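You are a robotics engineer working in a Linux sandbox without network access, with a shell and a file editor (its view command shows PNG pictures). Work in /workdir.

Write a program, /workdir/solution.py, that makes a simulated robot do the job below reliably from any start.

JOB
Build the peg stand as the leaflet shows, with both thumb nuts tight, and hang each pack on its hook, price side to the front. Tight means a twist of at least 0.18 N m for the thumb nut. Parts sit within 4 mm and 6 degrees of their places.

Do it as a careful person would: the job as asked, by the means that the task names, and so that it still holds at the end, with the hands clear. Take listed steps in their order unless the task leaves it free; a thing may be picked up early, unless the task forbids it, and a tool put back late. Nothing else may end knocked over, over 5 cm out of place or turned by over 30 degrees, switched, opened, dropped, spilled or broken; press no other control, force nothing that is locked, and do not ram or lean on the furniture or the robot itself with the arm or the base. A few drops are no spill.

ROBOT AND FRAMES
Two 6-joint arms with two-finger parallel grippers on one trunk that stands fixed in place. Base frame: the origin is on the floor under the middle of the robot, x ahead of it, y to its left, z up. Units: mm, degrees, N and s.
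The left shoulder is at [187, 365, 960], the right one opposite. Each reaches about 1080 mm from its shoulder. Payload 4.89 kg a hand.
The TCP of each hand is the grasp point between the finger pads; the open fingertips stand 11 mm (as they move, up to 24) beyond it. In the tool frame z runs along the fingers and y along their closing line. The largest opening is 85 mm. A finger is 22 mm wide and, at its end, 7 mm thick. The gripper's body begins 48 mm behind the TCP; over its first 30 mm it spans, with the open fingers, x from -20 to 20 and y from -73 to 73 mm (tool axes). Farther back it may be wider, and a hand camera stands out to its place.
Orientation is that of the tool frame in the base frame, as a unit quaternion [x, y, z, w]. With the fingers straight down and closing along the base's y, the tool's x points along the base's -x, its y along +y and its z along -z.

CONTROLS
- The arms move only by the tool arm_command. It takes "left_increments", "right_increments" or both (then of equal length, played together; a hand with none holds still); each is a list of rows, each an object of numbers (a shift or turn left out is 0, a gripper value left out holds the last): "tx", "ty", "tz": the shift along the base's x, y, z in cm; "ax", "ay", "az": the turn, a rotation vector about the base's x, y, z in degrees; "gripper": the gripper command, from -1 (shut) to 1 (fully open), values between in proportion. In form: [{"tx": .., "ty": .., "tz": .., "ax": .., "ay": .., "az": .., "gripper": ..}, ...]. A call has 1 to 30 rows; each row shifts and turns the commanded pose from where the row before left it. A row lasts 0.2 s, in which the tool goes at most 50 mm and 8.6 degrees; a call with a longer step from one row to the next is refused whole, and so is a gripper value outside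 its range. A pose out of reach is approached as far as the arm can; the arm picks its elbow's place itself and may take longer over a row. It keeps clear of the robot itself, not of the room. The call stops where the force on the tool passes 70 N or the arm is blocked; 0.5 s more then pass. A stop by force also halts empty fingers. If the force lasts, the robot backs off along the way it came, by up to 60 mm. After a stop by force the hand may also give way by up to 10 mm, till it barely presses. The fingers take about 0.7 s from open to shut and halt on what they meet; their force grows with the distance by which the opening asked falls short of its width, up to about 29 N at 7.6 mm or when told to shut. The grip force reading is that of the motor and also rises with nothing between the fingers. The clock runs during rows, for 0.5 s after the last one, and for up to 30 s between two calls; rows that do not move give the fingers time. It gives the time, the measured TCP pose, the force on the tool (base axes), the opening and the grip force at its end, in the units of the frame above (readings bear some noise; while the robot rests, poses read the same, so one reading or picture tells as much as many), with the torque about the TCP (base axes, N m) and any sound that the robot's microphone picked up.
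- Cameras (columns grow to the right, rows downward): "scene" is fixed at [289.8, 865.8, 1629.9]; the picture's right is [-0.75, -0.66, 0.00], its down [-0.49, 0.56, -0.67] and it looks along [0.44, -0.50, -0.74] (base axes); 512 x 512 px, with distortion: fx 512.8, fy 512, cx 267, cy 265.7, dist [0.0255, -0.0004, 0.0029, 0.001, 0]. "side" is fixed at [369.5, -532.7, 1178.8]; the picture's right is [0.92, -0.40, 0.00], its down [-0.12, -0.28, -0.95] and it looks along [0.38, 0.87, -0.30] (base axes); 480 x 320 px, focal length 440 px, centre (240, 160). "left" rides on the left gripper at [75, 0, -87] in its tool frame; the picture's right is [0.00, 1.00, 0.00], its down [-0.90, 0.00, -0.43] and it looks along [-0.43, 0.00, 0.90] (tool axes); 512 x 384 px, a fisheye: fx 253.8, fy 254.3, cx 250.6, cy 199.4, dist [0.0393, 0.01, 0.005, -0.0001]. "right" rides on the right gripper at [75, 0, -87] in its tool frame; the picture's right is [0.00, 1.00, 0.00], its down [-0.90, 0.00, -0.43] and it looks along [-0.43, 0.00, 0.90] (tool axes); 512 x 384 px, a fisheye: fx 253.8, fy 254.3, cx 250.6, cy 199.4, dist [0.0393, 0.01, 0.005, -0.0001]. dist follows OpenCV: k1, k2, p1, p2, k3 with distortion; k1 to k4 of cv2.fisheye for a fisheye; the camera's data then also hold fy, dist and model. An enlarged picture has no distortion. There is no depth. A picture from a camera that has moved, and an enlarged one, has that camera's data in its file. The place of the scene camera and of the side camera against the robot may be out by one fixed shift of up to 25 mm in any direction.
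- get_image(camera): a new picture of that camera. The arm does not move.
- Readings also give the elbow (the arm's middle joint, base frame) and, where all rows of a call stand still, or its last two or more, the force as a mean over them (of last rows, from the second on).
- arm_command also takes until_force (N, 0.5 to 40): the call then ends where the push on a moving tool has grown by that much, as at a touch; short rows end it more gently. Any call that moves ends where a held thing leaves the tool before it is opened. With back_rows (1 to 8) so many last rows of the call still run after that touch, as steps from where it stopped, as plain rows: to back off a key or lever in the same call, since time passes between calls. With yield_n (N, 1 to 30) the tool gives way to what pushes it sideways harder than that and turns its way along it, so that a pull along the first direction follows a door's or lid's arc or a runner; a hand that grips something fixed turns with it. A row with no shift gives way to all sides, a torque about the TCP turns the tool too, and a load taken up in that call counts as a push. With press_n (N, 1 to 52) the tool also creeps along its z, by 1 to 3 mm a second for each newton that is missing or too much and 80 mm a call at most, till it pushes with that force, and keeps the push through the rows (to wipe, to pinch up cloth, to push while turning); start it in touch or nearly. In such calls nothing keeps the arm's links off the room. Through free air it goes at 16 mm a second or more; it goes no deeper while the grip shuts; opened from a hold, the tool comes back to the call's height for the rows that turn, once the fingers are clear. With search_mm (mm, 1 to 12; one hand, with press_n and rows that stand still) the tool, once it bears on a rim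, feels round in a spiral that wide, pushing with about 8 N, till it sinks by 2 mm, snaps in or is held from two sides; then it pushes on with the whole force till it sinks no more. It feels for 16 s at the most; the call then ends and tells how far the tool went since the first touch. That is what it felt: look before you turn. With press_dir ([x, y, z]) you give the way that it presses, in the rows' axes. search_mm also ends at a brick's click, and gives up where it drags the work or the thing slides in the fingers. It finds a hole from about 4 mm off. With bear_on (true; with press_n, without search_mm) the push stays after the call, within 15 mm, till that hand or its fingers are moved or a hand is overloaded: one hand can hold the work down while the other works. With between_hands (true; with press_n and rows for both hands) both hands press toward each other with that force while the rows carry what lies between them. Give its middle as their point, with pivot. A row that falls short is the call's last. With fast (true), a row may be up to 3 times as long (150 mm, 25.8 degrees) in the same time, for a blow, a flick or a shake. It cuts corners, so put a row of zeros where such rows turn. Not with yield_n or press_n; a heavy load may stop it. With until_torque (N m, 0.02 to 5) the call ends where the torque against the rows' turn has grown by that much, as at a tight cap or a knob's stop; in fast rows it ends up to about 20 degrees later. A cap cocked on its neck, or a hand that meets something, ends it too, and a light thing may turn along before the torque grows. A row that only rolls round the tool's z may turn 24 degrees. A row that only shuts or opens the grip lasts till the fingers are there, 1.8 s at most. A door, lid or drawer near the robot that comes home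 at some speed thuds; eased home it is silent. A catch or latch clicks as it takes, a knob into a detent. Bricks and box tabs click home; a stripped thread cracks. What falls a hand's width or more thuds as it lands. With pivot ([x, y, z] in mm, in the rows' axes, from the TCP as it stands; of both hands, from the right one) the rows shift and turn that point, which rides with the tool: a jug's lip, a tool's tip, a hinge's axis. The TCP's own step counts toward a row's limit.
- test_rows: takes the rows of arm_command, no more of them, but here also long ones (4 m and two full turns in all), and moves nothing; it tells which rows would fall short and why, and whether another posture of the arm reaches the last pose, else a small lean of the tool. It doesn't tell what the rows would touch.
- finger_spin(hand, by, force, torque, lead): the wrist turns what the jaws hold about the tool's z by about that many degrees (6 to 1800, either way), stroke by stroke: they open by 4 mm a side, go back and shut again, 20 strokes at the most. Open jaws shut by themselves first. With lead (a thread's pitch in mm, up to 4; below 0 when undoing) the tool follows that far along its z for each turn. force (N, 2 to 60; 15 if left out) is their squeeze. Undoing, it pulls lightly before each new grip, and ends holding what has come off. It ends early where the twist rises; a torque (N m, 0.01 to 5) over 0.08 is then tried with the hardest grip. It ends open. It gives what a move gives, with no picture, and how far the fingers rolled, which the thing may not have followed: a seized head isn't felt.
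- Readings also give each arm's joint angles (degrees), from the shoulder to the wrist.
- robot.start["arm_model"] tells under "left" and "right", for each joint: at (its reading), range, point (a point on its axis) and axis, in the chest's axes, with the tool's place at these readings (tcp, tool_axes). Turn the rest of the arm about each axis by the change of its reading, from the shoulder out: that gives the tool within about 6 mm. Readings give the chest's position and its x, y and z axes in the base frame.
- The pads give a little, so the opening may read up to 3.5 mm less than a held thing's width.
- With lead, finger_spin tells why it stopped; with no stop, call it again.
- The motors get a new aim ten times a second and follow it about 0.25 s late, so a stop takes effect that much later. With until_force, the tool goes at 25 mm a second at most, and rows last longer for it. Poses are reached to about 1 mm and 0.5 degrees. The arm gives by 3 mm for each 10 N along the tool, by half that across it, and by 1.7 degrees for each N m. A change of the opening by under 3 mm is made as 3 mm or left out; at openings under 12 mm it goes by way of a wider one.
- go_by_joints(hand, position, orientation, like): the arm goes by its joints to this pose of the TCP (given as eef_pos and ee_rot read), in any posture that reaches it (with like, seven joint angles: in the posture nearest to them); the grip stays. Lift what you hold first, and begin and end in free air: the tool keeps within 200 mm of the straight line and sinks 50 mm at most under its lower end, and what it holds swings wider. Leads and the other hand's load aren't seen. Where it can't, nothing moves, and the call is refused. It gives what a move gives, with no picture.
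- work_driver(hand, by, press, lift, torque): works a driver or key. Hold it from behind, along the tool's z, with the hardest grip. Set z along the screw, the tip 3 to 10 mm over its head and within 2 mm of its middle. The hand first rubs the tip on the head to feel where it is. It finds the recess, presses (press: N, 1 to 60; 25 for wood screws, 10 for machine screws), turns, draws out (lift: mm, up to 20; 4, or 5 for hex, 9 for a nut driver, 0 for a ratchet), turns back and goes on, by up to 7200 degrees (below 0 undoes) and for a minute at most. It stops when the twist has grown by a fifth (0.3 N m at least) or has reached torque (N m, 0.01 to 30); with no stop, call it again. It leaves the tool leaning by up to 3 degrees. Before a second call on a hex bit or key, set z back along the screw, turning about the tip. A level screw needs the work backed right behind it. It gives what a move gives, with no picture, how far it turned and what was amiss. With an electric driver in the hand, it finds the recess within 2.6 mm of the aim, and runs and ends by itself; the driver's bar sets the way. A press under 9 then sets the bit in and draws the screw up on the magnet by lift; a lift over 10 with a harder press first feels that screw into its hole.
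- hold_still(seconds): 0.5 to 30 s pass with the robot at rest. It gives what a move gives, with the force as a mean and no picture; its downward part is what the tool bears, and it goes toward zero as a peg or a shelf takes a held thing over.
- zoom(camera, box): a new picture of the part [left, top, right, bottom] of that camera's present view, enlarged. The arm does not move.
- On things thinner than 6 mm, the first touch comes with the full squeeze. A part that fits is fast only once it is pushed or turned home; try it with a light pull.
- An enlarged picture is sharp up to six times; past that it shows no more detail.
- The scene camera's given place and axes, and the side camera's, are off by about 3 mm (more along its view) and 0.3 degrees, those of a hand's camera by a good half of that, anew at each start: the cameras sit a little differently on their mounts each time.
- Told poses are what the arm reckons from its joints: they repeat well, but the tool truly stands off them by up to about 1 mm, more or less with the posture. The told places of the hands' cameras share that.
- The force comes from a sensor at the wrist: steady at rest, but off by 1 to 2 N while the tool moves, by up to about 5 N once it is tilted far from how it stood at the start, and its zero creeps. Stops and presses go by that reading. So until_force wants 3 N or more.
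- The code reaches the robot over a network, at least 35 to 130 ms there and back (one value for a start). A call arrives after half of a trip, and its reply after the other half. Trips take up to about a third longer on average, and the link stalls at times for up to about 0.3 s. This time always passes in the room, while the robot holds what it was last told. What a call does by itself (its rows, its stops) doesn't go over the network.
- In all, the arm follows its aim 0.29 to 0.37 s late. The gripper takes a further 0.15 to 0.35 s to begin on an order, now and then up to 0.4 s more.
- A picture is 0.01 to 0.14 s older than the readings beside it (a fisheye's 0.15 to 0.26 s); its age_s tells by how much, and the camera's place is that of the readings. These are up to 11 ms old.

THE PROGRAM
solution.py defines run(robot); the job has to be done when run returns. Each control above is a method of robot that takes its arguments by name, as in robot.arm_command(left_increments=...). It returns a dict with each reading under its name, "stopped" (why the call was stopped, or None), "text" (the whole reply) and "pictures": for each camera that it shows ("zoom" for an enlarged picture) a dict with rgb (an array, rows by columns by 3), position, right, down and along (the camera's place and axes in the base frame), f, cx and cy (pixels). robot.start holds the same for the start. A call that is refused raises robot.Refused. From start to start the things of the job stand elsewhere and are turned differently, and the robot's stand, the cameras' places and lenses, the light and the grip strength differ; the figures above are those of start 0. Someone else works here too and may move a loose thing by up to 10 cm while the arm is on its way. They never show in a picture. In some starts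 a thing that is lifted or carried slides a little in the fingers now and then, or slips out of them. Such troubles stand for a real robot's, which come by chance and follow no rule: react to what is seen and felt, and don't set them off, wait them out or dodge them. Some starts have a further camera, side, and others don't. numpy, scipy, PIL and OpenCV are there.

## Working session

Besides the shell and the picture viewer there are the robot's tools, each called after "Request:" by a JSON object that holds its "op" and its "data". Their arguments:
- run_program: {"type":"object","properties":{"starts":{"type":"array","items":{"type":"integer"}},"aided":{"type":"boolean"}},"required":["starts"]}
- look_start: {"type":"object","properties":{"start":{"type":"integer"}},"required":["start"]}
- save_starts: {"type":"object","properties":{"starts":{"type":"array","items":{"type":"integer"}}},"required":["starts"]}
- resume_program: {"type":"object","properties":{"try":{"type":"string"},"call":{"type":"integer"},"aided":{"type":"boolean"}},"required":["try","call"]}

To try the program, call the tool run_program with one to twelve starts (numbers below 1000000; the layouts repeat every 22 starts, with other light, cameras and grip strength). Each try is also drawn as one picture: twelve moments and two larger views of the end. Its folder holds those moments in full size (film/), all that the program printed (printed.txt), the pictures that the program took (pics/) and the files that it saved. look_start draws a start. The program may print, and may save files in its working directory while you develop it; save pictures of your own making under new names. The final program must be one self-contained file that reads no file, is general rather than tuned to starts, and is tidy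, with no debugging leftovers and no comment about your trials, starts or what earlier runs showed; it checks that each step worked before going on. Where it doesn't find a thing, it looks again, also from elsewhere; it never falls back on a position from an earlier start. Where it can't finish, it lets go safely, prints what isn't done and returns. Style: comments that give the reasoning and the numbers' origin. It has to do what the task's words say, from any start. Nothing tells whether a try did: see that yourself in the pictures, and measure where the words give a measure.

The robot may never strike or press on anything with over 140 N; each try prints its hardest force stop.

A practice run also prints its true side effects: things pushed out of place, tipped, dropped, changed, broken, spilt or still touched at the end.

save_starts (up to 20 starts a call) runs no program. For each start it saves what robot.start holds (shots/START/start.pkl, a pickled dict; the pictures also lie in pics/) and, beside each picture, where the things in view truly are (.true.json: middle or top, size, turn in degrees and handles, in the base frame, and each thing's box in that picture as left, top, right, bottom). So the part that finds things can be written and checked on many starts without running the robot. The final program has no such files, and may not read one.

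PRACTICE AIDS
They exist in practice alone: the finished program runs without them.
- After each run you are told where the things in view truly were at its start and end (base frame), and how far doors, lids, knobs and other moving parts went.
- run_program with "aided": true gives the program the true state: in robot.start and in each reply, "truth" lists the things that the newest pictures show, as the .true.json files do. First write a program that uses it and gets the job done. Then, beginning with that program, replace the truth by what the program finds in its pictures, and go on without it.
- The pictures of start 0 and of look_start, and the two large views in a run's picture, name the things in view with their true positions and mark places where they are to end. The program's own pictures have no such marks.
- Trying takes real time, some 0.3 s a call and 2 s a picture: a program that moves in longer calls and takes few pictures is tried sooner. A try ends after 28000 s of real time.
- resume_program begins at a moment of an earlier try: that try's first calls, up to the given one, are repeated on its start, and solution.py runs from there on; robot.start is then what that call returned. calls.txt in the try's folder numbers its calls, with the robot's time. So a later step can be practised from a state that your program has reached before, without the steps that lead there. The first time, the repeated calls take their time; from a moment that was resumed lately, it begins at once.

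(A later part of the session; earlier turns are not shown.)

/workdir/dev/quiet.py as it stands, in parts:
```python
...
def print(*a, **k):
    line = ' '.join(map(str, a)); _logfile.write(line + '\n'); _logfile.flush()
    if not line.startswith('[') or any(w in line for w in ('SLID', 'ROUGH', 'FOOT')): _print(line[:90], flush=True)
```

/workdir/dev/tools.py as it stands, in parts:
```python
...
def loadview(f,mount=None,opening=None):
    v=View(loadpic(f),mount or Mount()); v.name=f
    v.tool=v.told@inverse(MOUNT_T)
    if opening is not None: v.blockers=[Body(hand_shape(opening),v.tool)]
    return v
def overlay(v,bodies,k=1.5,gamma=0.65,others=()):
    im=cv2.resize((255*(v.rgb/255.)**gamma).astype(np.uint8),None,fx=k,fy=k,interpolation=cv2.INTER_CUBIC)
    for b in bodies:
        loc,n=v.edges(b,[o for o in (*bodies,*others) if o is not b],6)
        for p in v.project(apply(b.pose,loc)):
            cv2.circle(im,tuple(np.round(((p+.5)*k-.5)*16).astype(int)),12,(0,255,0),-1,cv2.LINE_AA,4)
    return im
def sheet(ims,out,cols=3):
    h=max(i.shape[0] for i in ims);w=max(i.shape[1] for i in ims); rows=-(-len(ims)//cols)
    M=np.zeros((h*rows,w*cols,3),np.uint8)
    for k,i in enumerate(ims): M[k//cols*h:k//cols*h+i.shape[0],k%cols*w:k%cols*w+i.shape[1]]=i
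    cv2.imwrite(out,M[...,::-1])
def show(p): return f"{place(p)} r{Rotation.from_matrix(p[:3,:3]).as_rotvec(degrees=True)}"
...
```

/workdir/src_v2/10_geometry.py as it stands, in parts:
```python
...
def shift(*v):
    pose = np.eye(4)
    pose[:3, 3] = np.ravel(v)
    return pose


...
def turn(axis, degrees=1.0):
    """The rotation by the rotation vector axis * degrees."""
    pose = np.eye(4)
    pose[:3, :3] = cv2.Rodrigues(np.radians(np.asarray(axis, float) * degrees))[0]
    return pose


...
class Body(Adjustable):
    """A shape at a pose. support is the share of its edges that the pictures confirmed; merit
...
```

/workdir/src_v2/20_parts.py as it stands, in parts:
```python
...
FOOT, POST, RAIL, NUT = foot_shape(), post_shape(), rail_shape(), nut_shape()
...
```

View /tmp/m1.png

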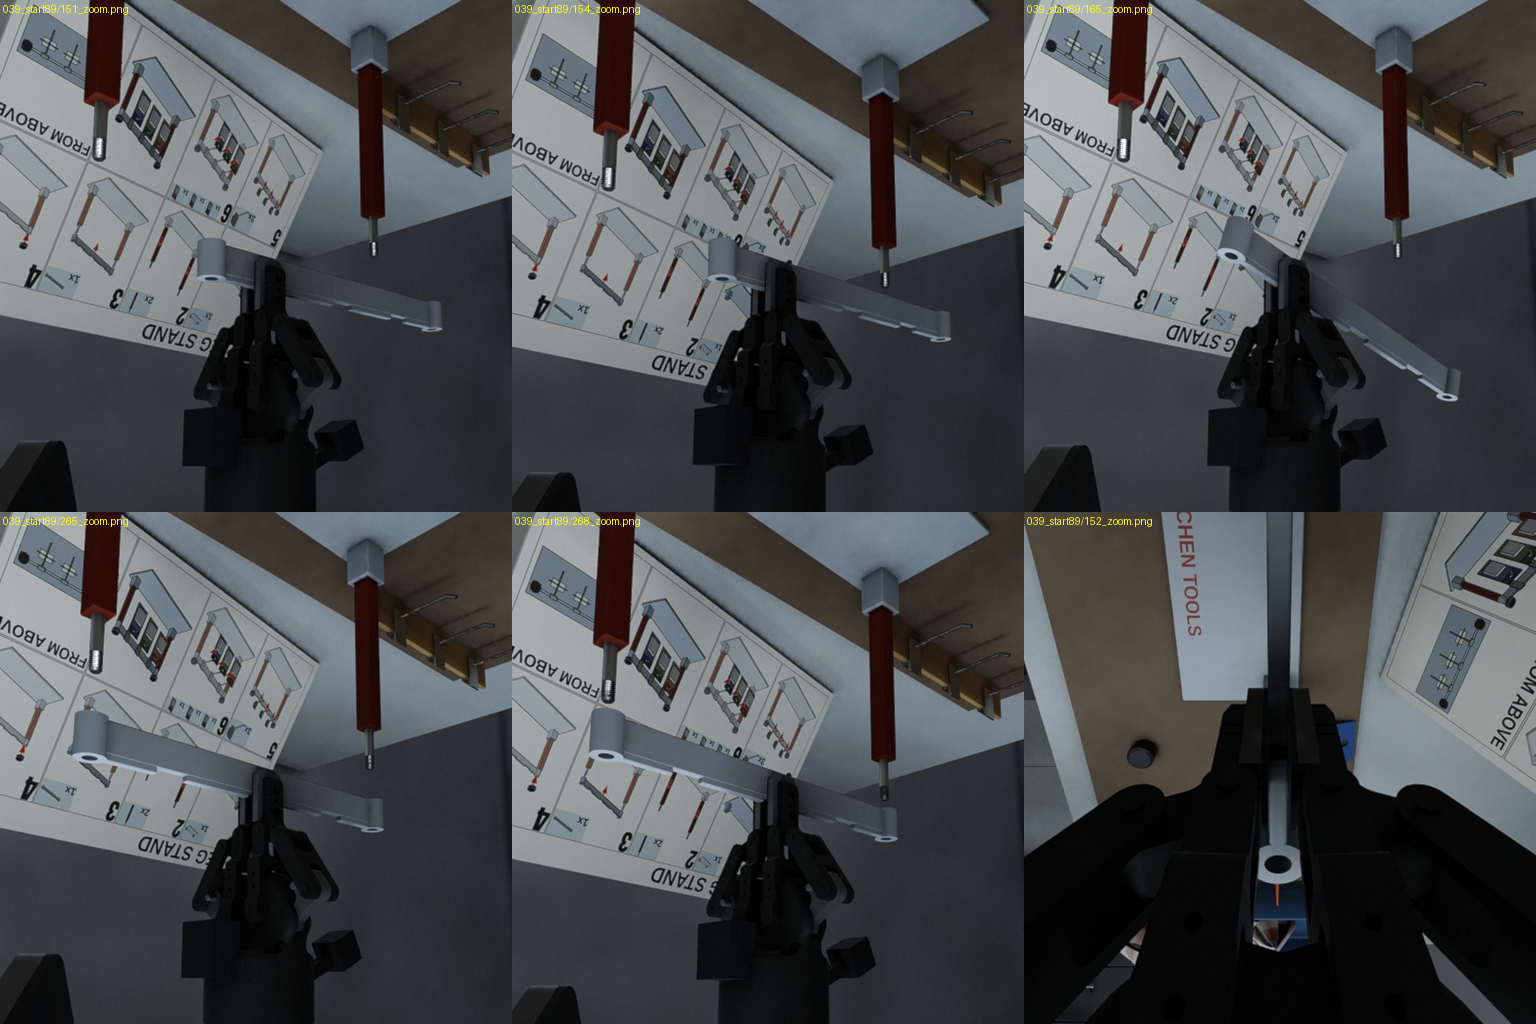

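```bash
cd /workdir && cat src/20_parts* | sed -n 1,200p; cat > /tmp/t.py <<'E'
exec(open('/workdir/dev/tools.py').read())
P='/workdir/runs/039_start89/pics/'
rail=Body(RAIL,shift(697,372,749)@turn(Z,81+90))
ims=[]
for n in ('135','138','140'):
    v=loadview(P+n+'_zoom.png',None,85 if n!='140' else 30)
    print(n,show(v.tool))
    ims.append(overlay(v,[rail],k=1.2))
for n in ('177','186'):
    v=loadview(P+n+'_zoom.png',None,85)
    ims.append(overlay(v,[rail],k=1.2))
sheet(ims,'/tmp/m1.png',3)
E
OMP_NUM_THREADS=1 python3 /tmp/t.py
```

```text
# ----------------------------------------------------------------------------------------------
# The parts, measured in enlarged pictures and with the gripper. In each part's frame, as it sits
# in the finished stand, x points to the back, y to the left and z up.
# ----------------------------------------------------------------------------------------------

SPAN = 130.0                # from the stand's middle to each post
BOARD_HEIGHT = 9.0          # of the work board over the table
PLATE_TOP, SOCKET_TOP = 6.0, 41.0
SHOULDER, STUD_TOP = 175.0, 211.0
PITCH = 1.25                # of the studs' M8 thread
RAIL_TOP, NOTCH_FLOOR = 25.0, 21.0
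NOTCHES = (75.0, 0.0, -75.0)    # from left to right
NUT_RADIUS, NUT_TOP = 15.15, 18.0
TAB_X, TAB_TOP = -4.5, 10.7     # the hook's front plate stands up over its saddle like a tab
PRONG_Z = -18.4
PRONG_BEND, PRONG_TIP = np.array([-61.7, 0, PRONG_Z]), np.array([-72.4, 0, PRONG_Z + 6.1])
BAR_HEIGHT = 40.0
CARD_TOP, CARD_BOTTOM, CARD_SIDE, HOLE_RADIUS = 12.0, -100.0, 28.0, 5.5
BLISTER = ((-11.0, 11.0), (-20.0, 20.0), (-81.0, -35.0))


def foot_shape():
    """Origin: on the work board, midway between the sockets."""
    solids = [box((-100, 25), (-150, 150), (0, PLATE_TOP))]
    edges = prism(rectangle((-100, 25), (-150, 150)), 2, 0, PLATE_TOP)
    for y in (SPAN, -SPAN):
        solids.append(box((-12.2, 12.2), (y - 12.2, y + 12.2), (PLATE_TOP, SOCKET_TOP)))
        edges += prism(rectangle((-12.2, 12.2), (y - 12.2, y + 12.2)), 2, PLATE_TOP, SOCKET_TOP)
        edges += prism(rectangle((-8.4, 8.4), (y - 8.4, y + 8.4)), 2, SOCKET_TOP, 0)[:1]
    return Shape(solids, edges, 12)


def post_shape():
    """Origin: the middle of the lower end. It is 16 mm square, but its round corners make it look
    narrower."""
    outline = (-7.6, 7.6), (-7.6, 7.6)
    solids = [box(*outline, (0, SHOULDER)), rod(Z * SHOULDER, Z * (STUD_TOP - 1.3), 4)]
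    edges = prism(rectangle(*outline), 2, 0, SHOULDER)
    edges += [circle(Z * (STUD_TOP - 1.3), Z, 4), circle(Z * STUD_TOP, Z, 2.7)]
    return Shape(solids, edges)


def rail_shape():
    """Origin: the middle of the underside."""
    steps = [-121.0] + [y + side for y in NOTCHES[::-1] for side in (-11.2, 11.2)] + [121.0]
    solids, profile = [box((-3, 3), (-121, 121), (0, NOTCH_FLOOR))], [(-121, 0)]
    for start, end in zip(steps[::2], steps[1::2]):
        solids.append(box((-3, 3), (start, end), (NOTCH_FLOOR - 1, RAIL_TOP)))
        profile += [(start, NOTCH_FLOOR), (start, RAIL_TOP), (end, RAIL_TOP), (end, NOTCH_FLOOR)]
    edges = prism(profile + [(121, 0)], 0, -3, 3)
    for y in (SPAN, -SPAN):
        solids.append(rod((0, y, 0), (0, y, RAIL_TOP), 9.5))
        edges += [circle((0, y, z), Z, radius) for z in (0, RAIL_TOP) for radius in (4.5, 9.5)]
    return Shape(solids, edges)


def nut_shape():
    """Origin: the middle of the open underside. A knurled disc with a bevelled top, on a collar."""
    solids = [rod(Z * 4.6, Z * 16, NUT_RADIUS), rod(Z * 0, Z * 4.6, 8)]
    rings = (0, 4), (0, 8), (4.6, NUT_RADIUS), (16, NUT_RADIUS), (NUT_TOP, NUT_RADIUS - 3)
    return Shape(solids, [circle(Z * z, Z, radius) for z, radius in rings])


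def hook_shape():
    """Origin: under the middle of the saddle, where it bears on the notch's floor."""
    front, back, low, saddle, lip = (TAB_X - 1, TAB_X + 1), (3.5, 5.5), -26.3, 2.0, -20.0
    solids = [box(front, (-10, 10), (low, TAB_TOP)), box((TAB_X, back[1]), (-10, 10), (0, saddle)),
              box(back, (-10, 10), (lip, saddle)),
              rod((front[0] - 2, 0, PRONG_Z), PRONG_BEND, 2), rod(PRONG_BEND, PRONG_TIP, 2)]
    profile = [(front[0], low), (front[0], TAB_TOP), (front[1], TAB_TOP), (front[1], saddle),
               (back[1], saddle), (back[1], lip), (back[0], lip), (back[0], 0), (front[1], 0),
               (front[1], low)]
    edges = prism(profile, 1, -10, 10) + [circle(PRONG_TIP, PRONG_TIP - PRONG_BEND, 2)]
    return Shape(solids, edges, 4)


def bar_shape():
    """The wooden bar on which the hooks come. Origin: the middle of its top."""
    outline = (-3, 3), (-110, 110)
    return Shape([box(*outline, (-BAR_HEIGHT, 0))], prism(rectangle(*outline), 2, -BAR_HEIGHT, 0))


def pack_shape():
    """Origin: the middle of the hole. The blister is clear, so only the card's edges count."""
    card = ((-CARD_SIDE, CARD_SIDE), (CARD_BOTTOM, CARD_TOP))
    edges = prism(rectangle(*card), 0, -1, 1) + [circle(X * x, X, HOLE_RADIUS) for x in (-1, 1)]
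    return Shape([box((-1, 1), *card), box(*BLISTER)], edges)


FOOT, POST, RAIL, NUT = foot_shape(), post_shape(), rail_shape(), nut_shape()
HOOK, BAR, PACK = hook_shape(), bar_shape(), pack_shape()


def fingertip(opening):
    """How far the fingertips stand beyond the TCP: they swing on 57.5 mm links, from 11 mm when
    open to a good 24 mm when shut."""
    return np.sqrt(57.5 ** 2 - (opening / 2 - 5.5) ** 2) - 33.0


@functools.lru_cache(maxsize=64)
def hand_shape(opening):
    """The gripper with its camera and the last wrist joint, in the tool's frame."""
    gap, tip = opening / 2, fingertip(opening)
    # What lies behind the fingers is taken some 3 mm larger than it is.
    solids = [box((-23, 23), (-43, 43), (-80, -57)), rod(Z * -77, Z * -290, 44),
              box((-65, -37), (-19, 19), (-121, -75)), box((37, 105), (-19, 19), (-130, -88))]
    for side in (1, -1):
        def across(low, high):
            return side * (gap + low), side * (gap + high)
        solids += [box((-11, 11), across(0, 7.5), (tip - 37.5, tip)),
                   box((-8, 8), across(7.5, 14), (tip - 40, tip - 12)),
                   box((-14, 14), across(2, 20), (tip - 57, tip - 37.5)),
                   box((-14, 14), across(18, 31), (tip - 57, tip - 44)),
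                   box((-22, 22), (side * min(gap + 2, 10), side * (gap + 14)), (-80, tip - 50)),
                   box((-17, 17), (side * (gap + 14), side * max(65, gap + 34)), (-95, tip - 57))]
    return Shape(solids, spacing=9)
135 [651.18 335.04 956.25] r[-53.82 146.66  11.69]
138 [650.91 409.21 955.97] r[ 53.04 146.74 -11.64]
140 [695.93 370.21 839.66] r[ 116.88 -136.64   -0.27]
```

View /tmp/m1.png

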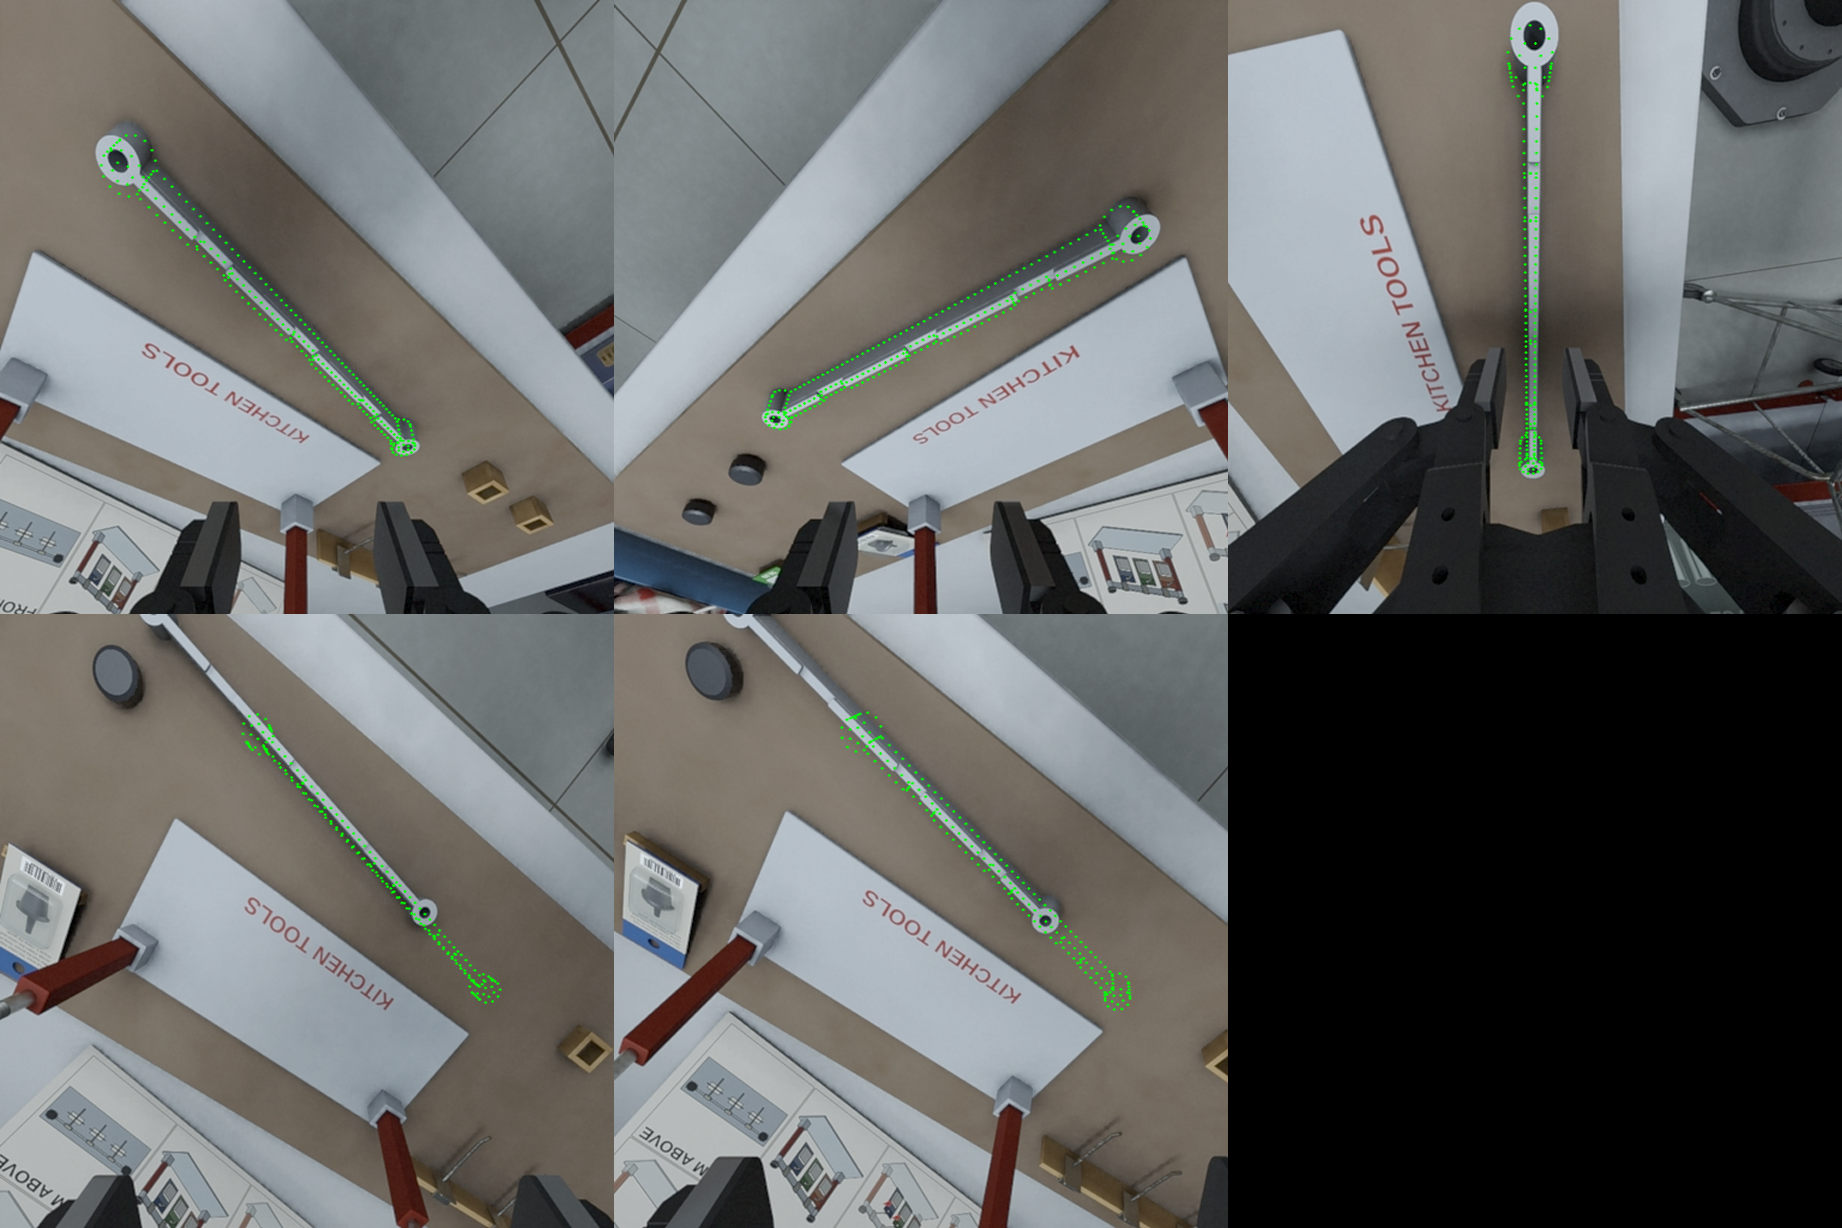

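```bash
cd /workdir; nproc; for d in runs/039_* runs/038_* runs/033_*; do echo "$d first $(stat -c %y $d/pics/000_left.png 2>/dev/null| cut -c12-19) last $(stat -c %y $d/printed.txt | cut -c12-19) $(tail -1 $d/calls.txt)"; done; echo; for d in runs/02[6-9]_* runs/03*; do inj=$(grep -c -i "inject" $d/solution.py); echo "$d inj=$inj left=$(grep -c 'left the tool' $d/printed.txt) slid=$(grep -c SLID $d/printed.txt) moved=$(grep -c 'no longer where' $d/printed.txt) $(tail -1 $d/printed.txt | cut -c1-70)"; done
```

```text
2
runs/039_start100 first 00:00:00 last 00:49:20 454 1059.3 s arm_command
runs/039_start105 first 00:00:00 last 00:54:58 504 1258.2 s arm_command
runs/039_start58 first 00:00:00 last 00:48:20 454 1030.5 s arm_command
runs/039_start59 first 00:00:00 last 00:47:15 453 989.0 s arm_command
runs/039_start89 first 00:00:00 last 01:08:27 682 1842.0 s arm_command
runs/039_start94 first 00:00:00 last 00:49:56 467 1077.1 s arm_command
runs/038_start17 first 00:00:00 last 00:17:13 471 1105.1 s arm_command
runs/038_start18 first 00:00:00 last 00:12:49 453 967.2 s arm_command
runs/038_start19 first 00:00:00 last 00:15:28 485 1096.8 s arm_command
runs/038_start20 first 00:00:00 last 00:12:51 453 986.9 s arm_command
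runs/038_start21 first 00:00:00 last 00:13:22 454 1028.8 s arm_command
runs/038_start34 first 00:00:00 last 00:14:33 454 1018.8 s arm_command
runs/033_start46 first 00:00:00 last 20:02:12 678 1791.1 s arm_command
runs/033_start47 first 00:00:00 last 19:55:55 596 1525.4 s arm_command
runs/033_start48 first 00:00:00 last 20:09:22 799 2089.8 s arm_command
runs/033_start51 first 00:00:00 last 20:10:54 763 2131.3 s arm_command

runs/026_start4 inj=1 left=9 slid=0 moved=0 The stand is built and the packs are hung.
runs/026_start8 inj=1 left=9 slid=0 moved=1 Not done: left hook, middle hook, right hook, orange pack, green pack,
runs/027_start8 inj=1 left=4 slid=0 moved=0 RuntimeError: dev time limit
runs/027_start9 inj=1 left=4 slid=0 moved=0 RuntimeError: dev time limit
runs/028_start0 inj=0 left=0 slid=0 moved=0 The stand is built and the packs are hung.
runs/029_start0 inj=0 left=0 slid=0 moved=0 KeyError: 'left_eef_pos'
runs/030_start0 inj=0 left=0 slid=0 moved=1 RuntimeError: enough
runs/031_start0 inj=0 left=0 slid=0 moved=0 -6 [858.6, 239.8, 989.8] [0.2, -0.3, 1.2] [('post', [859.0, 240.0, 861
runs/032_start44 inj=0 left=0 slid=0 moved=1 The stand is built and the packs are hung.
runs/032_start45 inj=0 left=0 slid=0 moved=0 The stand is built and the packs are hung.
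runs/032_start49 inj=0 left=0 slid=0 moved=0 The stand is built and the packs are hung.
runs/032_start50 inj=0 left=0 slid=0 moved=1 The stand is built and the packs are hung.
runs/032_start54 inj=0 left=8 slid=0 moved=0 RuntimeError: dev time limit
runs/032_start55 inj=0 left=2 slid=0 moved=0 The stand is built and the packs are hung.
runs/033_start46 inj=1 left=4 slid=1 moved=0 The stand is built and the packs are hung.
runs/033_start47 inj=1 left=3 slid=0 moved=0 The stand is built and the packs are hung.
runs/033_start48 inj=1 left=5 slid=0 moved=0 The stand is built and the packs are hung.
runs/033_start51 inj=1 left=5 slid=0 moved=0 The stand is built and the packs are hung.
runs/034_start67 inj=1 left=2 slid=0 moved=2 RuntimeError: dev time limit
runs/034_start68 inj=1 left=6 slid=1 moved=0 The stand is built and the packs are hung.
runs/034_start72 inj=1 left=3 slid=1 moved=0 Not done: orange pack
runs/034_start74 inj=1 left=5 slid=0 moved=1 The stand is built and the packs are hung.
runs/035_start72 inj=0 left=0 slid=1 moved=0 []
runs/036_start67 inj=0 left=0 slid=0 moved=0 
runs/037_start12 inj=0 left=0 slid=0 moved=0 Not done: rail, left thumb nut, right thumb nut, left hook, middle hoo
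runs/037_start13 inj=0 left=0 slid=0 moved=0 The stand is built and the packs are hung.
runs/037_start14 inj=0 left=0 slid=0 moved=0 The stand is built and the packs are hung.
runs/037_start15 inj=0 left=0 slid=0 moved=0 The stand is built and the packs are hung.
runs/037_start16 inj=0 left=0 slid=0 moved=0 The stand is built and the packs are hung.
runs/038_start17 inj=0 left=0 slid=0 moved=0 The stand is built and the packs are hung.
runs/038_start18 inj=0 left=0 slid=0 moved=0 The stand is built and the packs are hung.
runs/038_start19 inj=0 left=0 slid=0 moved=0 The stand is built and the packs are hung.
runs/038_start20 inj=0 left=0 slid=0 moved=0 The stand is built and the packs are hung.
runs/038_start21 inj=0 left=0 slid=0 moved=0 The stand is built and the packs are hung.
runs/038_start34 inj=0 left=0 slid=0 moved=0 The stand is built and the packs are hung.
runs/039_start100 inj=0 left=0 slid=0 moved=0 The stand is built and the packs are hung.
runs/039_start105 inj=0 left=0 slid=0 moved=1 The stand is built and the packs are hung.
runs/039_start58 inj=0 left=0 slid=0 moved=0 The stand is built and the packs are hung.
runs/039_start59 inj=0 left=0 slid=0 moved=0 The stand is built and the packs are hung.
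runs/039_start89 inj=0 left=2 slid=0 moved=0 The stand is built and the packs are hung.
runs/039_start94 inj=0 left=0 slid=0 moved=0 The stand is built and the packs are hung.
```

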